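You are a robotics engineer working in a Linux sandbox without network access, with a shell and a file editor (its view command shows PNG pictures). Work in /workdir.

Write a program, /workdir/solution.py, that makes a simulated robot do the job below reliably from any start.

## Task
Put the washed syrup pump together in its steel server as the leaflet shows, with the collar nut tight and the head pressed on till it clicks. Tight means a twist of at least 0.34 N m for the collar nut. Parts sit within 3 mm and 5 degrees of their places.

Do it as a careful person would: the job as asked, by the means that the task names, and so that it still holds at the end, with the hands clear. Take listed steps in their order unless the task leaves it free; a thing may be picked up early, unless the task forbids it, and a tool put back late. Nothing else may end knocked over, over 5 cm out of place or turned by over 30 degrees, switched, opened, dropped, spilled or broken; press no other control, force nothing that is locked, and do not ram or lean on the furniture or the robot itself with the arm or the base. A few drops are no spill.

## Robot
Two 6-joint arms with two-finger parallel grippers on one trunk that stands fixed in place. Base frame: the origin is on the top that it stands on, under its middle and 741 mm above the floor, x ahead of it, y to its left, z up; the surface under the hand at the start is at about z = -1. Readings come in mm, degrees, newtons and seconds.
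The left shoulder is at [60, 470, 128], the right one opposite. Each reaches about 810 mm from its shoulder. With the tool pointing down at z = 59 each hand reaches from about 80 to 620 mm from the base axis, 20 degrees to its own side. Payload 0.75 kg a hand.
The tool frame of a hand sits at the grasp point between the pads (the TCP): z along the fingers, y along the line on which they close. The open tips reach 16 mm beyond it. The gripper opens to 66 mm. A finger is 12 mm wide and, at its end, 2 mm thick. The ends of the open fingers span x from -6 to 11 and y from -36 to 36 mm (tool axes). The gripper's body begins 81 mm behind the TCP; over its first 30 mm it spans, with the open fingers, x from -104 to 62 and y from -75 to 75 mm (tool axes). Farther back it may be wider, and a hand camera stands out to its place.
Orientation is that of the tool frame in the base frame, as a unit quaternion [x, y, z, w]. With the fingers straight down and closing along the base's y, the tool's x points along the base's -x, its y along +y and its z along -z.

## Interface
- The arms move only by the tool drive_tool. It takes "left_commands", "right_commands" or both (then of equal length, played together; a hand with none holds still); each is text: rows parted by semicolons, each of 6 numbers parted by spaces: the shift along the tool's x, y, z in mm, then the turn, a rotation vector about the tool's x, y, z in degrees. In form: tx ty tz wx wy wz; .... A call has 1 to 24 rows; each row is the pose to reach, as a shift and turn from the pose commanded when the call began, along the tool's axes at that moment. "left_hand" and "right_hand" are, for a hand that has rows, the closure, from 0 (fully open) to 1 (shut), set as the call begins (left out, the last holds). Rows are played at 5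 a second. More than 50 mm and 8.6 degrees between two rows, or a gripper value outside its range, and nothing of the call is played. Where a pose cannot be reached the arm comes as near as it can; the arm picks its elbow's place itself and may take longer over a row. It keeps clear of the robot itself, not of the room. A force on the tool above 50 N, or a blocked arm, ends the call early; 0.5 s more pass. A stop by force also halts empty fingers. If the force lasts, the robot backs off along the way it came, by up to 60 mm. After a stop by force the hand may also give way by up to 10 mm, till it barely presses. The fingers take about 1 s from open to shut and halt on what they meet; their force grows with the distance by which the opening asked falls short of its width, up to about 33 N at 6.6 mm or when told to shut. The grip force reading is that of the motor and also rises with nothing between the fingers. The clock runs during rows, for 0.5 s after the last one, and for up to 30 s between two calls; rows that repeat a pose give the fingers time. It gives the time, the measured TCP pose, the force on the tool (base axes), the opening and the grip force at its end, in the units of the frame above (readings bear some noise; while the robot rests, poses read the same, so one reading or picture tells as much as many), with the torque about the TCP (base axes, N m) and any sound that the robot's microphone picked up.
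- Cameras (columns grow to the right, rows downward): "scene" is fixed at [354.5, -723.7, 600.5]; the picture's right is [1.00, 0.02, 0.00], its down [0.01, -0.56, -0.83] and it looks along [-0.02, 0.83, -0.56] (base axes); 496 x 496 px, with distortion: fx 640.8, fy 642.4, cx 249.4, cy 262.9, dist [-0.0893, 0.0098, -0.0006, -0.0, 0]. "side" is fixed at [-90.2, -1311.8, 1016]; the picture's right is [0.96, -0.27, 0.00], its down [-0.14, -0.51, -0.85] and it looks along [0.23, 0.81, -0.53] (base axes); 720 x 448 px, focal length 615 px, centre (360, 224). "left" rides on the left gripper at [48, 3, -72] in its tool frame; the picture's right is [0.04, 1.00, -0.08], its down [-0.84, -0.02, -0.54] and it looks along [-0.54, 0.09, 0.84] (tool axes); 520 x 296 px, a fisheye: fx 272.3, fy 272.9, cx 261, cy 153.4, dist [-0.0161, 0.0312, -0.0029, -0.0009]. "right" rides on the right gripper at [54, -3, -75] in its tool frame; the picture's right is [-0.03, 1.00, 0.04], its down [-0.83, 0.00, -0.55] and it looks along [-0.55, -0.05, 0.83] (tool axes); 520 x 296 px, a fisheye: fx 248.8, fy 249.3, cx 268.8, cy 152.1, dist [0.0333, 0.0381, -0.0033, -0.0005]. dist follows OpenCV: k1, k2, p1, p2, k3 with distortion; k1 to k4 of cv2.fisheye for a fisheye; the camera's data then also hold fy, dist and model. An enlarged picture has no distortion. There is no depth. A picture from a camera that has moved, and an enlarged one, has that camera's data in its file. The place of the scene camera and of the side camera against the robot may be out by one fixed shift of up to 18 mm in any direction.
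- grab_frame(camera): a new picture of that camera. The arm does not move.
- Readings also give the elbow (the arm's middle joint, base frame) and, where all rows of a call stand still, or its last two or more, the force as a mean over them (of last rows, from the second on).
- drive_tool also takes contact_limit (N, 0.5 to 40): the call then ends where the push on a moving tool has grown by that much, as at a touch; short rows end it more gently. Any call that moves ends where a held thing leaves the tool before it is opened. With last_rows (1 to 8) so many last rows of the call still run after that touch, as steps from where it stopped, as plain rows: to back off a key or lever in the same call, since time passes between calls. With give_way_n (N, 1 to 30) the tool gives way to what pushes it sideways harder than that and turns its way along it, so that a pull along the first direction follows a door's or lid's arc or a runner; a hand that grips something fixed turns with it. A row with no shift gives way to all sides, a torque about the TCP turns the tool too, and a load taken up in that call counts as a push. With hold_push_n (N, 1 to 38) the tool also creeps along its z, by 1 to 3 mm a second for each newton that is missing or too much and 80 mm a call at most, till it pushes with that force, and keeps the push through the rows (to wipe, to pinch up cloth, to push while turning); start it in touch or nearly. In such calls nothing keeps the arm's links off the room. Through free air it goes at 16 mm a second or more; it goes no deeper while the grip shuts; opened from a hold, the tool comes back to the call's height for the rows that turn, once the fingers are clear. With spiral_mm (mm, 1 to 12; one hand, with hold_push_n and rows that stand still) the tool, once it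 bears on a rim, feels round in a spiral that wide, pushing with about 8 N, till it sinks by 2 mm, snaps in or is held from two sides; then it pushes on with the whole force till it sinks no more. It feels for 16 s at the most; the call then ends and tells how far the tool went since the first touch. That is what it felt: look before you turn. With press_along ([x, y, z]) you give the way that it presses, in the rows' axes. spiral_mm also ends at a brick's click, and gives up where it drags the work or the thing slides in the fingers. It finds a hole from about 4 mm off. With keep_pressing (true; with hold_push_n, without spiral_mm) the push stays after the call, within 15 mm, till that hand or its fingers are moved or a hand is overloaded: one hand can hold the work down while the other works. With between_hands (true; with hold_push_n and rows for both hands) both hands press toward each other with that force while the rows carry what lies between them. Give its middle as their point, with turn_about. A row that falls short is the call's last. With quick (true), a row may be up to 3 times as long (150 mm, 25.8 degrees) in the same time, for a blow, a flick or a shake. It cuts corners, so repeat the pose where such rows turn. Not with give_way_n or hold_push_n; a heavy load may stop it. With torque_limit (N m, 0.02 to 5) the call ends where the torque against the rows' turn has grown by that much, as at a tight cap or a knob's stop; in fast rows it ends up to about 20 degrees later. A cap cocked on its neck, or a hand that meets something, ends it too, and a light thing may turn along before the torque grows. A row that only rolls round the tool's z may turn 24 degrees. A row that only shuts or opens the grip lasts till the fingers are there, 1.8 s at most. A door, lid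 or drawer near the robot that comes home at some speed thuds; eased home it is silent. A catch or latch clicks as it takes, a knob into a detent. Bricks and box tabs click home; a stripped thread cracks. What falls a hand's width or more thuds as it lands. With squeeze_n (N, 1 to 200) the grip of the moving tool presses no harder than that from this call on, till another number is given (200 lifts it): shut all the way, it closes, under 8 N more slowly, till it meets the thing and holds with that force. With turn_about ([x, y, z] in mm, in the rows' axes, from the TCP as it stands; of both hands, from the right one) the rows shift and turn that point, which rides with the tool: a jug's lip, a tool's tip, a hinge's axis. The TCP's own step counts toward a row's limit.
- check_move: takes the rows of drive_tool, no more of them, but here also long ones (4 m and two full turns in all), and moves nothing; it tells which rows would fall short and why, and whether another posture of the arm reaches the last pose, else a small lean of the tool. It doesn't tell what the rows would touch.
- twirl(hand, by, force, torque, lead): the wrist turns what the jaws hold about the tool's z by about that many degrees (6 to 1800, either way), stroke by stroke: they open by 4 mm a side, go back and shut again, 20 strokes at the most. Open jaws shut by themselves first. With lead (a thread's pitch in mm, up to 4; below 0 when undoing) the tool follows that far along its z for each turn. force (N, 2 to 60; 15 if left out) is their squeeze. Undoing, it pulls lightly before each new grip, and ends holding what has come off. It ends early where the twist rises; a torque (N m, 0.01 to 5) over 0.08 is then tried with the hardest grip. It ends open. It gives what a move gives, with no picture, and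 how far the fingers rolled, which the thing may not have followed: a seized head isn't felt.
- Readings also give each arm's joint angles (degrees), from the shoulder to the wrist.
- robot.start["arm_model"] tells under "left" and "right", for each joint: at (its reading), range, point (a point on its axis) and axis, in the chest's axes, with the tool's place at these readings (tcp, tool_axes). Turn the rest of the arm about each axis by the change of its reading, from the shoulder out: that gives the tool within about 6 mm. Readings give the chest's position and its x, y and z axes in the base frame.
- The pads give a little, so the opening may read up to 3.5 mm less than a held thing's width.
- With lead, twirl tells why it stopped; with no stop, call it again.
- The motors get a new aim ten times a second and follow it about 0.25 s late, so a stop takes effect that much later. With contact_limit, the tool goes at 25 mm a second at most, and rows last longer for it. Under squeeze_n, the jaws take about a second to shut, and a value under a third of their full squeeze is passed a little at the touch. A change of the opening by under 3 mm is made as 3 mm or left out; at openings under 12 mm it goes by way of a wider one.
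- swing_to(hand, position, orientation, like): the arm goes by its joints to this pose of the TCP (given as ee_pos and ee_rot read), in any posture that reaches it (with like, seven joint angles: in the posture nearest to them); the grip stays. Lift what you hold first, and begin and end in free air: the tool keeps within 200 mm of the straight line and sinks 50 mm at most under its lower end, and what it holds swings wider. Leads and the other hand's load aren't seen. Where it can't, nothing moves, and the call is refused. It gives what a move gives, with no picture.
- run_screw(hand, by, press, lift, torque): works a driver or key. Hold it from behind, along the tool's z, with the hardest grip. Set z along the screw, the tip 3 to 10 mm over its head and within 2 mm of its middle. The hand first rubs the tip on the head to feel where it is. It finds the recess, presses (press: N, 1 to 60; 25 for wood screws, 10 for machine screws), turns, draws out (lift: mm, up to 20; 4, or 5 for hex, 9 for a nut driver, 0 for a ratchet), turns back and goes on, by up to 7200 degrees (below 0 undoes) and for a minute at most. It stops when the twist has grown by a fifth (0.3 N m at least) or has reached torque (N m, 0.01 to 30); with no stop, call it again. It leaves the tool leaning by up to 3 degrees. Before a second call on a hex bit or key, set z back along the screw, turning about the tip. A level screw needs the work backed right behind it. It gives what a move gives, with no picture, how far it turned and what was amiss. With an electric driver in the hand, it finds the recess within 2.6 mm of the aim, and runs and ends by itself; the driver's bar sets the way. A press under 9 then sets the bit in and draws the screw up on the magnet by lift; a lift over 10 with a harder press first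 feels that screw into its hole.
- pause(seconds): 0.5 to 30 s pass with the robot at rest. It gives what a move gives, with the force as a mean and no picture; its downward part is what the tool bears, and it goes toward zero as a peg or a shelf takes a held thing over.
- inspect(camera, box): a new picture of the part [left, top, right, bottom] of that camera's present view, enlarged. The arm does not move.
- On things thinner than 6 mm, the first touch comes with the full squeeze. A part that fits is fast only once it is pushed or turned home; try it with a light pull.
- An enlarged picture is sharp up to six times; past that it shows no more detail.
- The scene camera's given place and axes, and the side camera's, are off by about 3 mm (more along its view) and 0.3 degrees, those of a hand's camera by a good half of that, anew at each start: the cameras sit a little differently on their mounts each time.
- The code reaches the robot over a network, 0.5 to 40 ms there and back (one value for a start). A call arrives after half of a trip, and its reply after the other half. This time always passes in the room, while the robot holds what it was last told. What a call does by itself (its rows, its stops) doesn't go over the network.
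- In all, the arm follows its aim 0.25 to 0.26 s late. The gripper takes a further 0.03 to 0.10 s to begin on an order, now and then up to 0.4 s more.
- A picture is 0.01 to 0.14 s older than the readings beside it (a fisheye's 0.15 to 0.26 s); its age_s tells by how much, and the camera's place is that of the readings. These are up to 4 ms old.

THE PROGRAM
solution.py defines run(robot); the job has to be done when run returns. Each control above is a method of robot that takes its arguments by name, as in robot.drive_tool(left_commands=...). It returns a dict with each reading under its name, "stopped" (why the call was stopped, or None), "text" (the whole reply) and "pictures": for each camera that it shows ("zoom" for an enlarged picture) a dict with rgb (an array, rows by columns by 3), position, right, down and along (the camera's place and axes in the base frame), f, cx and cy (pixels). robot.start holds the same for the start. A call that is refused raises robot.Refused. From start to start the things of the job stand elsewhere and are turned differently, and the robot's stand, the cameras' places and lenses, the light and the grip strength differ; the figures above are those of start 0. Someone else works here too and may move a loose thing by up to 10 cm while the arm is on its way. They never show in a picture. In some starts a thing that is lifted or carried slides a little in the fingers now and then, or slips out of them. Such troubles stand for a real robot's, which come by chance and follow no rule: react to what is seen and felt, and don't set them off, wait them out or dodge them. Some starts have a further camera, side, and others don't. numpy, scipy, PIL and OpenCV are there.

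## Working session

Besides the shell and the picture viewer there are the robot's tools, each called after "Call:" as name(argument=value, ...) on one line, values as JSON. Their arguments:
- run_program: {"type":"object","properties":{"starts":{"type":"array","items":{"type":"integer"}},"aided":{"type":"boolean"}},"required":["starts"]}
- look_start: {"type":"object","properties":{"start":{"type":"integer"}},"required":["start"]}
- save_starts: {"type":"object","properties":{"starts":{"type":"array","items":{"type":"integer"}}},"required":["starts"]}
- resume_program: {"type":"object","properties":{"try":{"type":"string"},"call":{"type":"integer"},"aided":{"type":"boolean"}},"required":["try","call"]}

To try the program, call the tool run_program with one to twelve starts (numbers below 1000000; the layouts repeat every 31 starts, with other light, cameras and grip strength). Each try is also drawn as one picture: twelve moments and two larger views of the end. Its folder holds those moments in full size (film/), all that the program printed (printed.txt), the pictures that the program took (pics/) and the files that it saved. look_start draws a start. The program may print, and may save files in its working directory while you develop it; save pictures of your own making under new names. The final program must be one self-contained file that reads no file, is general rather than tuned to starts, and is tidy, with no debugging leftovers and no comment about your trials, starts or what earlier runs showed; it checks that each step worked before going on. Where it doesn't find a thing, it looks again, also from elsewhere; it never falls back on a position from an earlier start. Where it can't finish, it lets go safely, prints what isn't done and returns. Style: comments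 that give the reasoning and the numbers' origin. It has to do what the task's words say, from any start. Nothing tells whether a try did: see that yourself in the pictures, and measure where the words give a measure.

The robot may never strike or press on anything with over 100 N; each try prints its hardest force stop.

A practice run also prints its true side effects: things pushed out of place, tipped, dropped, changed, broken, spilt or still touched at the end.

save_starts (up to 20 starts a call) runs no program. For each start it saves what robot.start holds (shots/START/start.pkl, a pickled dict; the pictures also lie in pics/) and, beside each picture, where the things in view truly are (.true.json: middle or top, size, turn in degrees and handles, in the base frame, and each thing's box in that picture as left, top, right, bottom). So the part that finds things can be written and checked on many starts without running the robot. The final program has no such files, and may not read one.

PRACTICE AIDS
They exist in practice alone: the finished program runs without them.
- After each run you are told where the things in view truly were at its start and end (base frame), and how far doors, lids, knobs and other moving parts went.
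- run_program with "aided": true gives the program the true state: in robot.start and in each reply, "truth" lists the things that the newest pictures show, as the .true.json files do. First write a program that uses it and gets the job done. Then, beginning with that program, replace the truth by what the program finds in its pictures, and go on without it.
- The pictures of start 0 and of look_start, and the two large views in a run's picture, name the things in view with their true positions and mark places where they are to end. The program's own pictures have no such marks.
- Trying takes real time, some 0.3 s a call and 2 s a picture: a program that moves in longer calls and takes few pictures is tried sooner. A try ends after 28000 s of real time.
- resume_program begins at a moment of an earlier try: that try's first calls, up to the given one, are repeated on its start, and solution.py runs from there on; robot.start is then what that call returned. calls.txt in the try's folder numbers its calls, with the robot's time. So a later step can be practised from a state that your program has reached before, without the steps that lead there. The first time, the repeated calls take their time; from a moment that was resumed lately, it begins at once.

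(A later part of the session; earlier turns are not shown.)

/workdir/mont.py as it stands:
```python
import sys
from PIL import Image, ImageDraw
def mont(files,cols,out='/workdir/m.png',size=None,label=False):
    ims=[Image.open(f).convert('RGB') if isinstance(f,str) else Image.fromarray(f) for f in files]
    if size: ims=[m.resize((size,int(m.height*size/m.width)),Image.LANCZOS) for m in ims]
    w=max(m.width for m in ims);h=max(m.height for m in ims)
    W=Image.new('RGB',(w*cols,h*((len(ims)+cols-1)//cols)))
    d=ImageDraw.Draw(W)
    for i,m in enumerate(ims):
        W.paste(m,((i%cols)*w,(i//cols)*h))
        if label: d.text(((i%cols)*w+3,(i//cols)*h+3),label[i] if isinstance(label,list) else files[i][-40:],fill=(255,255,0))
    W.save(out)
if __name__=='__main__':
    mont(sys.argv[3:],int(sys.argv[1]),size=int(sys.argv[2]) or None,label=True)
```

Call:
run_program(starts=[20,21,22,23,24,25], aided=false)

```text
start 20: the program ran to its end; ended at 1230 s after 888 calls; force stops 0; side effects: none; picture: runs/062_start20/film.png
truly, at the start (base frame, mm): syrup server middle [424.0, 90.0, 40.0], turned 69.0 degrees; server lid middle [156.0, 252.0, 6.0], turned 148.0 degrees; pump cylinder middle [395.0, 284.0, 41.0], turned -90.0 degrees; valve ball middle [532.0, 247.0, -2.0], turned 95.0 degrees; pump spring middle [266.0, 336.0, 13.0], turned 114.0 degrees; pump plunger middle [486.0, -100.0, 42.0], turned -178.0 degrees; portion ring middle [399.0, -171.0, -1.0], turned 130.0 degrees; valve ball middle [162.0, 48.0, -2.0], turned 124.0 degrees; collar nut middle [436.0, -30.0, 3.0], turned 20.0 degrees; pump head middle [256.0, -80.0, 6.0], turned -141.0 degrees; ball rest middle [267.0, 101.0, -4.0], turned -88.0 degrees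; letter tile middle [223.0, 436.0, -1.0], turned -32.0 degrees; scrap tray middle [251.0, -272.0, 4.0], turned -117.0 degrees; letter tile middle [308.0, 496.0, -1.0], turned -33.0 degrees; letter tile middle [227.0, 515.0, -1.0], turned 49.0 degrees; letter tile middle [379.0, 530.0, -1.0], turned -29.0 degrees
truly, at the end (base frame, mm): syrup server middle [424.0, 91.0, 40.0], turned 69.0 degrees; server lid middle [423.0, 92.0, 94.0], turned 159.0 degrees; pump cylinder middle [424.0, 92.0, 69.0], turned -107.0 degrees; pump spring middle [424.0, 90.0, 53.0], turned 117.0 degrees; pump plunger middle [424.0, 92.0, 123.0], turned -103.0 degrees; portion ring middle [424.0, 92.0, 128.0], turned -124.0 degrees; valve ball middle [424.0, 92.0, 31.0], turned -77.0 degrees; collar nut middle [423.0, 92.0, 110.0], turned -24.0 degrees; pump head middle [402.0, 100.0, 174.0], turned -111.0 degrees; letter tile middle [269.0, 571.0, -1.0], turned -86.0 degrees; letter tile middle [300.0, 632.0, -1.0], turned -92.0 degrees; letter tile middle [308.0, 496.0, -1.0], turned -33.0 degrees; letter tile middle [227.0, 515.0, -1.0], turned 49.0 degrees; letter tile middle [379.0, 530.0, -1.0], turned -29.0 degrees; letter tile middle [174.0, 612.0, -1.0], turned -106.0 degrees; letter tile middle [223.0, 436.0, -1.0], turned -32.0 degrees
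The nut is tight: the twist reads 0.53 N m.
The head has clicked on, and the pump is together.

start 21: the program ran to its end; ended at 1119 s after 783 calls; force stops 0; side effects: none; picture: runs/062_start21/film.png
truly, at the start (base frame, mm): syrup server middle [372.0, 17.0, 44.0], turned -96.0 degrees; server lid middle [300.0, 177.0, 11.0], turned -80.0 degrees; pump cylinder middle [506.0, 116.0, 45.0], turned 169.0 degrees; valve ball middle [234.0, 279.0, 3.0], turned -100.0 degrees; pump spring middle [438.0, 163.0, 18.0], turned -38.0 degrees; pump plunger middle [523.0, 35.0, 46.0], turned -150.0 degrees; portion ring middle [447.0, -147.0, 3.0], turned -65.0 degrees; valve ball middle [332.0, -175.0, 3.0], turned -86.0 degrees; collar nut middle [405.0, -217.0, 8.0], turned -71.0 degrees; pump head middle [245.0, -177.0, 11.0], turned -1.0 degrees; ball rest middle [264.0, 45.0, 1.0], turned -97.0 degrees; scrap tray middle [282.0, -356.0, 8.0], turned -134.0 degrees; letter tile middle [199.0, 361.0, 4.0], turned -48.0 degrees; letter tile middle [311.0, 399.0, 4.0], turned -99.0 degrees; letter tile middle [385.0, 416.0, 4.0], turned -8.0 degrees; letter tile middle [454.0, 416.0, 4.0], turned -76.0 degrees
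truly, at the end (base frame, mm): syrup server middle [372.0, 17.0, 44.0], turned -96.0 degrees; server lid middle [372.0, 17.0, 99.0], turned -96.0 degrees; pump cylinder middle [372.0, 17.0, 73.0], turned 151.0 degrees; valve ball middle [372.0, 17.0, 168.0], turned -137.0 degrees; pump spring middle [372.0, 18.0, 57.0], turned -54.0 degrees; pump plunger middle [372.0, 17.0, 127.0], turned -162.0 degrees; portion ring middle [372.0, 17.0, 132.0], turned -47.0 degrees; valve ball middle [372.0, 17.0, 36.0], turned 173.0 degrees; collar nut middle [372.0, 17.0, 114.0], turned -53.0 degrees; pump head middle [370.0, -6.0, 179.0], turned -6.0 degrees; letter tile middle [216.0, 562.0, 4.0], turned -68.0 degrees; letter tile middle [320.0, 484.0, 4.0], turned -107.0 degrees; letter tile middle [396.0, 496.0, 4.0], turned -139.0 degrees; letter tile middle [208.0, 440.0, 4.0], turned 37.0 degrees; letter tile middle [311.0, 399.0, 4.0], turned -99.0 degrees; letter tile middle [385.0, 416.0, 4.0], turned -8.0 degrees
The nut is tight: the twist reads 0.55 N m.
The head has clicked on, and the pump is together.

start 22: the program ran to its end; ended at 1111 s after 774 calls; force stops 0; side effects: none; picture: runs/062_start22/film.png
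truly, at the start (base frame, mm): syrup server middle [448.0, -180.0, 40.0], turned -103.0 degrees; server lid middle [509.0, 131.0, 7.0], turned -21.0 degrees; pump cylinder middle [419.0, -53.0, 41.0], turned -60.0 degrees; valve ball middle [247.0, -313.0, -1.0], turned -135.0 degrees; pump spring middle [395.0, -6.0, 14.0], turned 102.0 degrees; pump plunger middle [280.0, 0.0, 41.0], turned 86.0 degrees; portion ring middle [467.0, -346.0, 0.0], turned 62.0 degrees; valve ball middle [376.0, 160.0, -1.0], turned -30.0 degrees; collar nut middle [324.0, -201.0, 4.0], turned -41.0 degrees; pump head middle [343.0, -338.0, 7.0], turned 170.0 degrees; ball rest middle [278.0, -114.0, -2.0], turned -82.0 degrees; letter tile middle [285.0, 244.0, 0.0], turned -94.0 degrees; letter tile middle [397.0, 239.0, 0.0], turned -87.0 degrees; letter tile middle [267.0, 310.0, 0.0], turned 11.0 degrees; letter tile middle [337.0, 325.0, 0.0], turned -112.0 degrees; scrap tray middle [271.0, -489.0, 4.0], turned -114.0 degrees
truly, at the end (base frame, mm): syrup server middle [449.0, -179.0, 40.0], turned -103.0 degrees; server lid middle [449.0, -179.0, 93.0], turned 167.0 degrees; pump cylinder middle [450.0, -178.0, 68.0], turned -72.0 degrees; valve ball middle [450.0, -178.0, 31.0], turned -129.0 degrees; pump spring middle [448.0, -178.0, 52.0], turned 96.0 degrees; pump plunger middle [450.0, -178.0, 121.0], turned 57.0 degrees; portion ring middle [450.0, -178.0, 125.0], turned 52.0 degrees; valve ball middle [450.0, -178.0, 161.0], turned -57.0 degrees; collar nut middle [449.0, -179.0, 108.0], turned 175.0 degrees; pump head middle [456.0, -156.0, 170.0], turned 167.0 degrees; leaflet middle [494.0, -648.0, 136.0], turned -96.0 degrees; scrap tray middle [271.0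, -489.0, 4.0], turned -114.0 degrees; letter tile middle [272.0, 410.0, 0.0], turned -150.0 degrees; letter board middle [465.0, 590.0, 2.0], turned -91.0 degrees; letter tile middle [398.0, 368.0, 0.0], turned -110.0 degrees; letter tile middle [337.0, 325.0, 0.0], turned -112.0 degrees
Trying again: the lid is not where it was.
The nut is tight: the twist reads 0.53 N m.
The head has clicked on, and the pump is together.

start 23: the program ran to its end; ended at 1143 s after 841 calls; force stops 0; side effects: none; picture: runs/062_start23/film.png
truly, at the start (base frame, mm): syrup server middle [424.0, 6.0, 45.0], turned -32.0 degrees; server lid middle [235.0, 157.0, 10.0], turned 39.0 degrees; pump cylinder middle [367.0, 254.0, 46.0], turned 41.0 degrees; valve ball middle [452.0, -218.0, 1.0], turned -127.0 degrees; pump spring middle [510.0, -40.0, 17.0], turned -86.0 degrees; pump plunger middle [482.0, 106.0, 47.0], turned 119.0 degrees; portion ring middle [137.0, 52.0, 2.0], turned -39.0 degrees; valve ball middle [541.0, -93.0, 1.0], turned 134.0 degrees; collar nut middle [270.0, -179.0, 6.0], turned -61.0 degrees; pump head middle [158.0, -135.0, 10.0], turned 172.0 degrees; ball rest middle [237.0, -46.0, -1.0], turned -76.0 degrees; letter tile middle [371.0, 331.0, 1.0], turned -68.0 degrees; scrap tray middle [242.0, -324.0, 7.0], turned -131.0 degrees; letter tile middle [423.0, 379.0, 1.0], turned 29.0 degrees; letter tile middle [306.0, 403.0, 1.0], turned -105.0 degrees; leaflet middle [679.0, -27.0, 131.0], turned -91.0 degrees
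truly, at the end (base frame, mm): syrup server middle [424.0, 6.0, 45.0], turned -32.0 degrees; server lid middle [425.0, 6.0, 102.0], turned 58.0 degrees; pump cylinder middle [425.0, 6.0, 75.0], turned 25.0 degrees; valve ball middle [425.0, 6.0, 36.0], turned -63.0 degrees; pump spring middle [424.0, 8.0, 58.0], turned -137.0 degrees; pump plunger middle [424.0, 6.0, 132.0], turned 109.0 degrees; portion ring middle [425.0, 6.0, 137.0], turned -10.0 degrees; valve ball middle [424.0, 6.0, 175.0], turned 136.0 degrees; collar nut middle [425.0, 6.0, 119.0], turned 166.0 degrees; pump head middle [403.0, 19.0, 185.0], turned -122.0 degrees; letter tile middle [223.0, 514.0, 1.0], turned -129.0 degrees; letter tile middle [313.0, 477.0, 1.0], turned -124.0 degrees; letter tile middle [237.0, 437.0, 1.0], turned 13.0 degrees; letter tile middle [413.0, 471.0, 1.0], turned -136.0 degrees; letter tile middle [306.0, 403.0, 1.0], turned -105.0 degrees; letter board middle [381.0, 728.0, 3.0], turned -88.0 degrees
The nut is tight: the twist reads 0.56 N m.
The head has clicked on, and the pump is together.

start 24: the program ran to its end; ended at 1303 s after 925 calls; force stops 0; side effects: none; picture: runs/062_start24/film.png
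truly, at the start (base frame, mm): 
truly, at the end (base frame, mm): syrup server middle [398.0, 35.0, 47.0], turned -96.0 degrees; server lid middle [398.0, 35.0, 100.0], turned -6.0 degrees; pump cylinder middle [399.0, 34.0, 75.0], turned 138.0 degrees; valve ball middle [399.0, 34.0, 38.0], turned 121.0 degrees; pump spring middle [398.0, 33.0, 59.0], turned -128.0 degrees; pump plunger middle [398.0, 34.0, 129.0], turned 176.0 degrees; portion ring middle [398.0, 34.0, 133.0], turned 50.0 degrees; valve ball middle [398.0, 34.0, 169.0], turned -12.0 degrees; collar nut middle [398.0, 35.0, 116.0], turned 119.0 degrees; pump head middle [395.0, 11.0, 178.0], turned -7.0 degrees; letter tile middle [280.0, 522.0, 7.0], turned -140.0 degrees; letter tile middle [392.0, 524.0, 7.0], turned -128.0 degrees; letter tile middle [373.0, 426.0, 7.0], turned -101.0 degrees; letter tile middle [222.0, 383.0, 7.0], turned -55.0 degrees; leaflet middle [558.0, -505.0, 129.0], turned -129.0 degrees; letter tile middle [290.0, 367.0, 7.0], turned -25.0 degrees
Trying again: stopped in row 6 (left hand): the held thing left the tool; the commanded pose is now the measured one.
The nut is tight: the twist reads 0.57 N m.
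Trying again: the head is not where it was.
The head has clicked on, and the pump is together.

start 25: the program ran to its end; ended at 1109 s after 797 calls; force stops 0; side effects: none; picture: runs/062_start25/film.png
truly, at the start (base frame, mm): syrup server middle [351.0, -35.0, 44.0], turned -86.0 degrees; server lid middle [268.0, 148.0, 10.0], turned -47.0 degrees; pump cylinder middle [458.0, 241.0, 45.0], turned -112.0 degrees; valve ball middle [522.0, -203.0, 1.0], turned 65.0 degrees; pump spring middle [422.0, 144.0, 17.0], turned 161.0 degrees; pump plunger middle [153.0, -37.0, 46.0], turned 154.0 degrees; portion ring middle [318.0, -264.0, 2.0], turned 74.0 degrees; valve ball middle [488.0, -180.0, 1.0], turned -172.0 degrees; collar nut middle [514.0, 158.0, 6.0], turned -114.0 degrees; pump head middle [482.0, -8.0, 10.0], turned -51.0 degrees; ball rest middle [251.0, 7.0, -1.0], turned -91.0 degrees; letter tile middle [341.0, 342.0, 2.0], turned -122.0 degrees; letter tile middle [245.0, 395.0, 2.0], turned -105.0 degrees; scrap tray middle [181.0, -332.0, 7.0], turned -50.0 degrees; letter tile middle [430.0, 436.0, 2.0], turned 29.0 degrees; leaflet middle [667.0, 20.0, 129.0], turned -91.0 degrees
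truly, at the end (base frame, mm): syrup server middle [351.0, -35.0, 44.0], turned -86.0 degrees; server lid middle [352.0, -35.0, 101.0], turned -86.0 degrees; pump cylinder middle [352.0, -35.0, 74.0], turned -141.0 degrees; valve ball middle [352.0, -35.0, 173.0], turned 153.0 degrees; pump spring middle [351.0, -36.0, 58.0], turned 153.0 degrees; pump plunger middle [352.0, -35.0, 130.0], turned 133.0 degrees; portion ring middle [352.0, -35.0, 135.0], turned 92.0 degrees; valve ball middle [352.0, -35.0, 36.0], turned -129.0 degrees; collar nut middle [352.0, -35.0, 117.0], turned -105.0 degrees; pump head middle [354.0, -59.0, 183.0], turned 4.0 degrees; letter tile middle [312.0, 495.0, 2.0], turned -106.0 degrees; letter tile middle [191.0, 538.0, 2.0], turned -44.0 degrees; letter tile middle [381.0, 521.0, 2.0], turned -71.0 degrees; letter tile middle [190.0, 454.0, 2.0], turned -23.0 degrees; letter tile middle [245.0, 395.0, 2.0], turned -105.0 degrees; letter board middle [378.0, 735.0, 4.0], turned -91.0 degrees
The nut is tight: the twist reads 0.53 N m.
The head has clicked on, and the pump is together.
```

Call:
run_program(starts=[26,27,28,29,30], aided=false)

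```text
start 26: the program ran to its end; ended at 1282 s after 873 calls; force stops 0; side effects: none; picture: runs/063_start26/film.png
truly, at the start (base frame, mm): syrup server middle [371.0, -56.0, 41.0], turned -88.0 degrees; server lid middle [261.0, 198.0, 6.0], turned 39.0 degrees; pump cylinder middle [500.0, 53.0, 42.0], turned 136.0 degrees; valve ball middle [186.0, -199.0, -2.0], turned 72.0 degrees; pump spring middle [444.0, 170.0, 13.0], turned -47.0 degrees; pump plunger middle [388.0, -207.0, 42.0], turned -144.0 degrees; portion ring middle [491.0, -20.0, -2.0], turned -90.0 degrees; valve ball middle [152.0, -89.0, -2.0], turned 101.0 degrees; collar nut middle [324.0, -180.0, 2.0], turned -149.0 degrees; pump head middle [256.0, -116.0, 6.0], turned 146.0 degrees; ball rest middle [244.0, -7.0, -5.0], turned -78.0 degrees; scrap tray middle [260.0, -344.0, 3.0], turned -100.0 degrees; letter tile middle [260.0, 381.0, -2.0], turned -41.0 degrees; letter tile middle [192.0, 391.0, -2.0], turned -116.0 degrees; leaflet middle [671.0, -15.0, 117.0], turned -87.0 degrees; letter tile middle [399.0, 439.0, -2.0], turned 53.0 degrees
truly, at the end (base frame, mm): syrup server middle [370.0, -57.0, 41.0], turned -90.0 degrees; server lid middle [370.0, -57.0, 97.0], turned 90.0 degrees; pump cylinder middle [370.0, -58.0, 71.0], turned 114.0 degrees; valve ball middle [370.0, -58.0, 32.0], turned 116.0 degrees; pump spring middle [371.0, -58.0, 54.0], turned -72.0 degrees; pump plunger middle [370.0, -58.0, 127.0], turned -137.0 degrees; portion ring middle [369.0, -58.0, 132.0], turned -57.0 degrees; valve ball middle [370.0, -58.0, 170.0], turned 79.0 degrees; collar nut middle [370.0, -57.0, 114.0], turned -60.0 degrees; pump head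 middle [369.0, -34.0, 180.0], turned -180.0 degrees; letter tile middle [218.0, 538.0, -2.0], turned -100.0 degrees; letter tile middle [347.0, 516.0, -2.0], turned -125.0 degrees; letter tile middle [303.0, 476.0, -2.0], turned -126.0 degrees; letter tile middle [224.0, 452.0, -2.0], turned -14.0 degrees; letter tile middle [399.0, 439.0, -2.0], turned 53.0 degrees; letter board middle [360.0, 745.0, 0.0], turned -90.0 degrees
Trying again: stopped in row 4 (left hand): the held thing left the tool; the commanded pose is now the measured one.
Trying again: stopped in row 6 (right hand): the held thing left the tool; the commanded pose is now the measured one.
The nut is tight: the twist reads 0.54 N m.
The head has clicked on, and the pump is together.

start 27: the program ran to its end; ended at 1238 s after 850 calls; force stops 0; side effects: none; picture: runs/063_start27/film.png
truly, at the start (base frame, mm): syrup server middle [348.0, 0.0, 44.0], turned -167.0 degrees; server lid middle [207.0, 211.0, 12.0], turned -32.0 degrees; pump cylinder middle [442.0, -107.0, 45.0], turned 114.0 degrees; valve ball middle [474.0, 8.0, 4.0], turned 132.0 degrees; pump spring middle [459.0, 174.0, 18.0], turned 118.0 degrees; pump plunger middle [468.0, -65.0, 46.0], turned -104.0 degrees; portion ring middle [538.0, -72.0, 5.0], turned 81.0 degrees; valve ball middle [290.0, -226.0, 4.0], turned 144.0 degrees; collar nut middle [443.0, 95.0, 9.0], turned -167.0 degrees; pump head middle [161.0, -73.0, 12.0], turned -179.0 degrees; ball rest middle [247.0, 18.0, 2.0], turned -89.0 degrees; letter tile middle [348.0, 377.0, 5.0], turned -116.0 degrees; scrap tray middle [203.0, -284.0, 9.0], turned -86.0 degrees; letter tile middle [215.0, 400.0, 5.0], turned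 -45.0 degrees; letter tile middle [438.0, 398.0, 5.0], turned -143.0 degrees; letter tile middle [371.0, 445.0, 5.0], turned -2.0 degrees
truly, at the end (base frame, mm): syrup server middle [346.0, 4.0, 44.0], turned -171.0 degrees; server lid middle [347.0, 4.0, 97.0], turned 8.0 degrees; pump cylinder middle [346.0, 4.0, 73.0], turned 128.0 degrees; valve ball middle [346.0, 4.0, 36.0], turned 139.0 degrees; pump spring middle [347.0, 5.0, 57.0], turned 80.0 degrees; pump plunger middle [347.0, 4.0, 125.0], turned -80.0 degrees; portion ring middle [347.0, 4.0, 130.0], turned 102.0 degrees; collar nut middle [347.0, 4.0, 113.0], turned -7.0 degrees; pump head middle [343.0, 26.0, 174.0], turned -172.0 degrees; letter tile middle [278.0, 532.0, 5.0], turned -46.0 degrees; letter tile middle [373.0, 547.0, 5.0], turned -87.0 degrees; letter tile middle [308.0, 456.0, 5.0], turned -90.0 degrees; letter tile middle [199.0, 474.0, 5.0], turned -49.0 degrees; letter tile middle [371.0, 445.0, 5.0], turned -2.0 degrees; letter tile middle [215.0, 400.0, 5.0], turned -45.0 degrees; letter tile middle [348.0, 377.0, 5.0], turned -116.0 degrees
Trying again: the lid is not where it was.
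The nut is tight: the twist reads 0.52 N m.
The head has clicked on, and the pump is together.

start 28: the program ran to its end; ended at 940 s after 620 calls; force stops 0; side effects: none; picture: runs/063_start28/film.png
truly, at the start (base frame, mm): syrup server middle [379.0, -85.0, 45.0], turned 6.0 degrees; server lid middle [322.0, 79.0, 11.0], turned -91.0 degrees; pump cylinder middle [277.0, -329.0, 46.0], turned -17.0 degrees; valve ball middle [189.0, 15.0, 2.0], turned -10.0 degrees; pump spring middle [419.0, 44.0, 17.0], turned -38.0 degrees; pump plunger middle [188.0, 85.0, 47.0], turned 180.0 degrees; portion ring middle [470.0, -33.0, 3.0], turned 46.0 degrees; valve ball middle [208.0, -156.0, 2.0], turned -163.0 degrees; collar nut middle [142.0, -41.0, 7.0], turned -32.0 degrees; pump head middle [473.0, -254.0, 10.0], turned 147.0 degrees; ball rest middle [275.0, -110.0, 0.0], turned -91.0 degrees; letter tile middle [358.0, 244.0, 3.0], turned -44.0 degrees; letter tile middle [238.0, 284.0, 3.0], turned -86.0 degrees; leaflet middle [635.0, 11.0, 133.0], turned -89.0 degrees; scrap tray middle [315.0, -458.0, 7.0], turned -31.0 degrees; letter tile middle [191.0, 340.0, 3.0], turned 28.0 degrees
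truly, at the end (base frame, mm): syrup server middle [381.0, -140.0, 45.0], turned 2.0 degrees; server lid middle [381.0, -140.0, 101.0], turned -88.0 degrees; pump cylinder middle [382.0, -140.0, 75.0], turned -5.0 degrees; valve ball middle [189.0, 15.0, 2.0], turned -10.0 degrees; pump spring middle [382.0, -138.0, 58.0], turned -66.0 degrees; pump plunger middle [382.0, -140.0, 131.0], turned 145.0 degrees; portion ring middle [475.0, -110.0, 3.0], turned 46.0 degrees; collar nut middle [381.0, -140.0, 118.0], turned 46.0 degrees; pump head middle [473.0, -254.0, 10.0], turned 147.0 degrees; scrap tray middle [315.0, -458.0, 7.0], turned -31.0 degrees; letter board middle [330.0, 671.0, 4.0], turned -79.0 degrees; letter tile middle [255.0, 420.0, 3.0], turned -51.0 degrees; leaflet middle [547.0, -554.0, 133.0], turned -80.0 degrees; letter tile middle [399.0, 454.0, 3.0], turned -105.0 degrees; letter tile middle [307.0, 379.0, 3.0], turned -47.0 degrees; letter tile middle [382.0, 349.0, 3.0], turned -3.0 degrees
The nut is tight: the twist reads 0.53 N m.
Trying again: the ring is not where it was.
Not done: ring, outlet ball, head (no hand can bring the ring to the server).

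start 29: the program ran to its end; ended at 1251 s after 912 calls; force stops 0; side effects: none; picture: runs/063_start29/film.png
truly, at the start (base frame, mm): syrup server middle [455.0, 70.0, 38.0], turned -170.0 degrees; server lid middle [427.0, 231.0, 6.0], turned 45.0 degrees; pump cylinder middle [306.0, 341.0, 39.0], turned -23.0 degrees; valve ball middle [462.0, -155.0, -2.0], turned 155.0 degrees; pump spring middle [404.0, 349.0, 12.0], turned 83.0 degrees; pump plunger middle [436.0, -98.0, 40.0], turned 54.0 degrees; portion ring middle [158.0, -9.0, -2.0], turned 112.0 degrees; valve ball middle [249.0, 225.0, -2.0], turned 163.0 degrees; collar nut middle [282.0, -60.0, 2.0], turned -45.0 degrees; pump head middle [254.0, -149.0, 6.0], turned -25.0 degrees; ball rest middle [272.0, 41.0, -4.0], turned -103.0 degrees; letter tile middle [397.0, 448.0, -1.0], turned -21.0 degrees; letter tile middle [301.0, 416.0, -1.0], turned -51.0 degrees; letter tile middle [248.0, 373.0, -1.0], turned -50.0 degrees; letter tile middle [326.0, 513.0, -1.0], turned -105.0 degrees; letter tile middle [493.0, 489.0, -1.0], turned -118.0 degrees
truly, at the end (base frame, mm): syrup server middle [457.0, 68.0, 38.0], turned -171.0 degrees; server lid middle [458.0, 68.0, 91.0], turned 9.0 degrees; pump cylinder middle [458.0, 68.0, 66.0], turned -46.0 degrees; pump spring middle [458.0, 67.0, 51.0], turned 40.0 degrees; pump plunger middle [458.0, 68.0, 119.0], turned 48.0 degrees; portion ring middle [458.0, 67.0, 124.0], turned 160.0 degrees; collar nut middle [458.0, 68.0, 107.0], turned 143.0 degrees; pump head middle [462.0, 45.0, 168.0], turned 9.0 degrees; letter tile middle [248.0, 560.0, -1.0], turned -87.0 degrees; letter tile middle [326.0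, 513.0, -1.0], turned -105.0 degrees; letter tile middle [234.0, 490.0, -1.0], turned 21.0 degrees; letter tile middle [394.0, 562.0, -1.0], turned -85.0 degrees; letter tile middle [301.0, 416.0, -1.0], turned -51.0 degrees; letter tile middle [397.0, 448.0, -1.0], turned -21.0 degrees; letter tile middle [248.0, 373.0, -1.0], turned -50.0 degrees; letter tile middle [503.0, 579.0, -1.0], turned -62.0 degrees
Trying again: the lid does not sit right.
The nut is tight: the twist reads 0.52 N m.
The head has clicked on, and the pump is together.

start 30: the program ran to its end; ended at 1098 s after 791 calls; force stops 0; side effects: none; picture: runs/063_start30/film.png
truly, at the start (base frame, mm): syrup server middle [444.0, -181.0, 41.0], turned 100.0 degrees; server lid middle [295.0, 63.0, 8.0], turned 86.0 degrees; pump cylinder middle [381.0, -60.0, 42.0], turned -148.0 degrees; valve ball middle [325.0, -152.0, 0.0], turned -112.0 degrees; pump spring middle [451.0, 16.0, 15.0], turned -41.0 degrees; pump plunger middle [472.0, 103.0, 43.0], turned 116.0 degrees; portion ring middle [324.0, -335.0, 1.0], turned 5.0 degrees; valve ball middle [502.0, -75.0, 0.0], turned -180.0 degrees; collar nut middle [535.0, -327.0, 5.0], turned 171.0 degrees; pump head middle [198.0, -306.0, 8.0], turned -163.0 degrees; ball rest middle [270.0, -102.0, -2.0], turned -48.0 degrees; letter tile middle [261.0, 213.0, 1.0], turned -129.0 degrees; letter tile middle [192.0, 194.0, 1.0], turned -108.0 degrees; scrap tray middle [239.0, -493.0, 4.0], turned -103.0 degrees; letter tile middle [380.0, 256.0, 1.0], turned -35.0 degrees; letter tile middle [213.0, 268.0, 1.0], turned -3.0 degrees
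truly, at the end (base frame, mm): syrup server middle [445.0, -180.0, 41.0], turned 99.0 degrees; server lid middle [445.0, -181.0, 95.0], turned 99.0 degrees; pump cylinder middle [445.0, -180.0, 70.0], turned -163.0 degrees; pump spring middle [446.0, -180.0, 54.0], turned -56.0 degrees; pump plunger middle [445.0, -181.0, 123.0], turned 45.0 degrees; portion ring middle [445.0, -180.0, 128.0], turned 18.0 degrees; valve ball middle [445.0, -181.0, 164.0], turned 49.0 degrees; collar nut middle [445.0, -181.0, 111.0], turned -58.0 degrees; pump head middle [422.0, -185.0, 174.0], turned -80.0 degrees; letter board middle [281.0, 594.0, 2.0], turned -61.0 degrees; scrap tray middle [239.0, -493.0, 4.0], turned -103.0 degrees; letter tile middle [374.0, 396.0, 1.0], turned -33.0 degrees; letter tile middle [151.0, 365.0, 1.0], turned -47.0 degrees; letter tile middle [460.0, 388.0, 1.0], turned -71.0 degrees; leaflet middle [609.0, -612.0, 131.0], turned -53.0 degrees; letter tile middle [278.0, 306.0, 1.0], turned -101.0 degrees
The nut is tight: the twist reads 0.54 N m.
The head has clicked on, and the pump is together.
```

View /workdir/runs/063_start28/film.png

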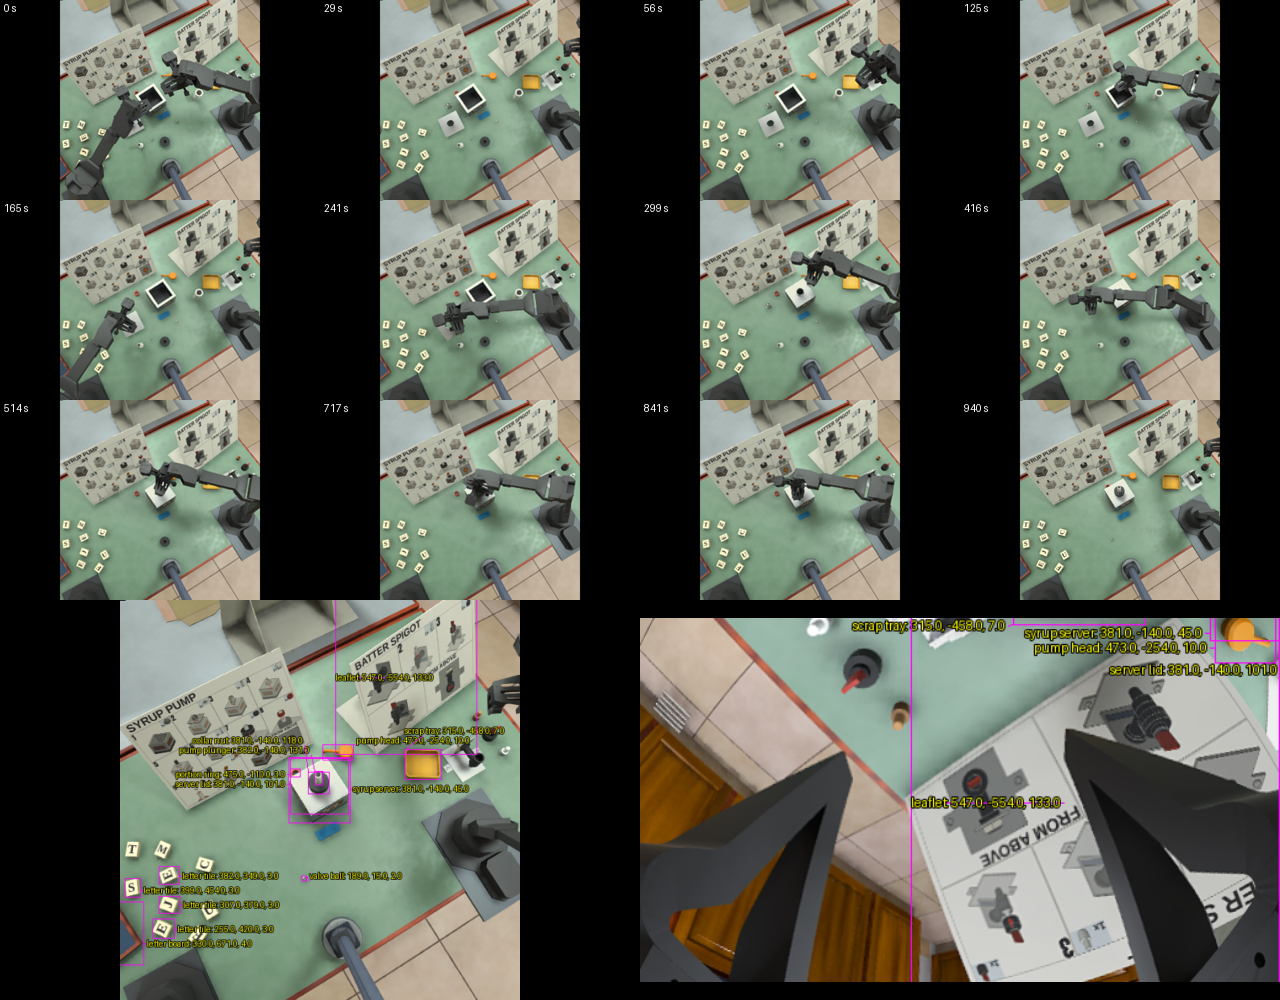

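```bash
cd /workdir; cp solution.py final_v13.py; ls runs/063_start29/pics | grep png | head -70 | tr '\n' ' '; echo; ls runs/063_start28/pics | grep png | tail -30 | tr '\n' ' '; cat mock.py
```

```text
000_left.png 000_right.png 000_scene.png 000_side.png 007_scene.png 008_zoom.png 009_zoom.png 010_zoom.png 011_zoom.png 012_zoom.png 013_zoom.png 015_zoom.png 016_zoom.png 017_zoom.png 018_zoom.png 023_left.png 024_zoom.png 028_left.png 032_left.png 035_left.png 039_left.png 046_right.png 047_zoom.png 051_right.png 055_right.png 058_right.png 062_right.png 070_left.png 072_zoom.png 074_zoom.png 084_zoom.png 089_zoom.png 090_left.png 091_zoom.png 095_left.png 106_left.png 116_left.png 127_left.png 143_left.png 144_zoom.png 153_left.png 154_zoom.png 156_zoom.png 158_zoom.png 170_zoom.png 181_left.png 182_zoom.png 187_left.png 189_zoom.png 191_zoom.png 200_zoom.png 203_zoom.png 204_left.png 205_zoom.png 210_zoom.png 220_zoom.png 229_zoom.png 239_zoom.png 250_zoom.png 306_left.png 307_zoom.png 311_left.png 314_zoom.png 316_zoom.png 322_zoom.png 326_zoom.png 327_left.png 328_zoom.png 332_zoom.png 333_zoom.png 
"""logic-only dry run from a survey checkpoint: ideal arm, fits always succeed"""
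import sys,os,time,subprocess,glob
D=os.environ.get('MD','/tmp/mock');os.makedirs(D,exist_ok=True);os.chdir(D)
exec(''.join(open(f).read() for f in sorted(glob.glob('/workdir/src/p*.py')))+open('/workdir/devtail.py').read())
class Mock:
    class Refused(Exception): pass
    def __init__(s): s.start={};s.turned=0;s.M=0
    def drive_tool(s,**kw):
        job=s.job;sc=job.scene;h='left' if 'left_commands' in kw else 'right';a=job.arms[h]
        rows=np.array([r.split() for r in kw[h+'_commands'].split(';')],float);P=[np.eye(4)]+[frame(turn(r[3:]),r[:3]) for r in rows]
        for p,q in zip(P,P[1:]):
            d=step_between(p,q);assert norm(d[:3])<=50 and norm(d[3:])<=8.6,d
        qc=joints_for(h,a.command@P[-1]);lo,hi=qc-a.lead(qc,1),qc-a.lead(qc,-1)
        q=a.q
        for p in P[1:]:
            qc=joints_for(h,a.command@p);q=np.clip(q,qc-a.lead(qc,1),qc-a.lead(qc,-1))
            if (q<JOINT_LOW-4).any() or (q>JOINT_HIGH+4).any(): dlog('  RANGE',q);s.bad+=1
        r=dict(stopped=None,heard=None)
        for k in HANDS:
            p=forward(k,q if k==h else sc.q[k]);r[k+'_ee_pos']=p[:3,3];r[k+'_ee_rot']=Rotation.from_matrix(p[:3,:3]).as_quat();r[k+'_opening']=sc.opening[k];r[k+'_force']=[0,0,14*s.M];r[k+'_moment']=[0,0,0.6*s.M]
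        if h+'_hand' in kw:
            o=66*(1-kw[h+'_hand']);r[h+'_opening']=o if o>0 else grasp_of(s.name).width*sc.scale-1
        if 'torque_limit' in kw:
            s.turned+=abs(turn_of(P[-1])[2])
            if s.turned>900: r['stopped']='torque';sc.nominal['nut'][2,3]=20.3
        if s.name=='lid' and sc.parent['lid']==h and job.entered('lid'):
            deep=sc.points('server',90.6*UP)[2]-(sc.tool(h,q)@sc.relative('lid'))[2,3]
            if deep>0: r[h+'_force']=[0,0,15];r[h+'_ee_pos']=r[h+'_ee_pos']+deep*UP
        if s.name=='plunger' and sc.parent['plunger']==h and job.entered('plunger'):
            deep=sc.points('cylinder',54.4*UP)[2]-(sc.tool(h,q)@sc.relative('plunger'))[2,3]
            if deep>0: r[h+'_force']=[0,0,25];r[h+'_ee_pos']=r[h+'_ee_pos']+deep*UP
        if s.name=='head' and job.entered('head') and job.scene.pose('head')[2,3]<job.plan.head_place()[2]+1: r['heard']='snap'
        if s.name=='head' and sc.parent['head']==h and job.entered('head'):
            deep=job.plan.head_place()[2]-(sc.tool(h,q)@sc.relative('head'))[2,3]
            if deep>0: r[h+'_force']=[0,0,25];r[h+'_ee_pos']=r[h+'_ee_pos']+deep*UP
        return r
    def inspect(s,camera,box): return dict(pictures=dict(zoom=s.job.eyes.lenses[camera].data))
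    def grab_frame(s,camera): return dict(pictures={camera:s.job.eyes.lenses[camera].data})
Logged.put=lambda *a:None
Scene.see=lambda s,p,n,**k:Fit(0.9,100)
Eyes.search=lambda s,v,m:None
overlay=lambda *a:None;save=lambda *a:None;relief_picture=lambda *a:None
for path in sys.argv[1:]:
    open('dev.txt','w');m=Mock();m.bad=0;job=m.job=restore(m,path if path.endswith('pkl') else path+'/ck_lid.pkl');t=time.time()
    [a.__dict__.setdefault('band',Arm.BAND) for a in job.arms.values()];job.scene.__dict__.setdefault('pinned',{});job.plan.__dict__.setdefault('failed',[]);job.eyes.doubtful=[];job.plan.most_load=10.8
    def th(arm,w,job=job,m=m):
        m.M=1;r=Job.twist_home(job,arm,w);m.M=0;return r
    job.twist_home=th
    if path=='031_start32': job.scene.put('outlet ball','table',frame(position=(464,64,0)),[0]*6);job.plan.clutter.clear(job.scene)
    _co=Job.close_on
    def co(n,*a,job=job,m=m):
        old,m.name=m.name,n;_co(job,n,*a);m.name=old
    job.close_on=co
    try:
        for n in PARTS[1:int(os.environ.get('LAST',99))]: m.name=n;job.persist(job.install,n)
        job.leave()
    except (Trouble,GiveUp) as e: print('FAILED',n,e)
    print(path,'bad',m.bad,'t',round(time.time()-t),'relays',[l.split()[2][:3] for l in open('dev.txt') if 'set_down' in l],[l.strip().split(' ',2)[2] for l in open('dev.txt') if ' stroke' in l],[' '.join(l.split()[3:4]+l.split('twist')[1].replace('[','').split()[:1]) for l in open('dev.txt') if 'take lid' in l],job.plan.most_load)
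```

```bash
cd /workdir/runs/063_start29/pics && python3 /workdir/mont.py 4 380 089_zoom.png 090_left.png 091_zoom.png 095_left.png 106_left.png 116_left.png 127_left.png 143_left.png 144_zoom.png 153_left.png 154_zoom.png 156_zoom.png 158_zoom.png 170_zoom.png 181_left.png 182_zoom.png
```

```text
(no output)
```

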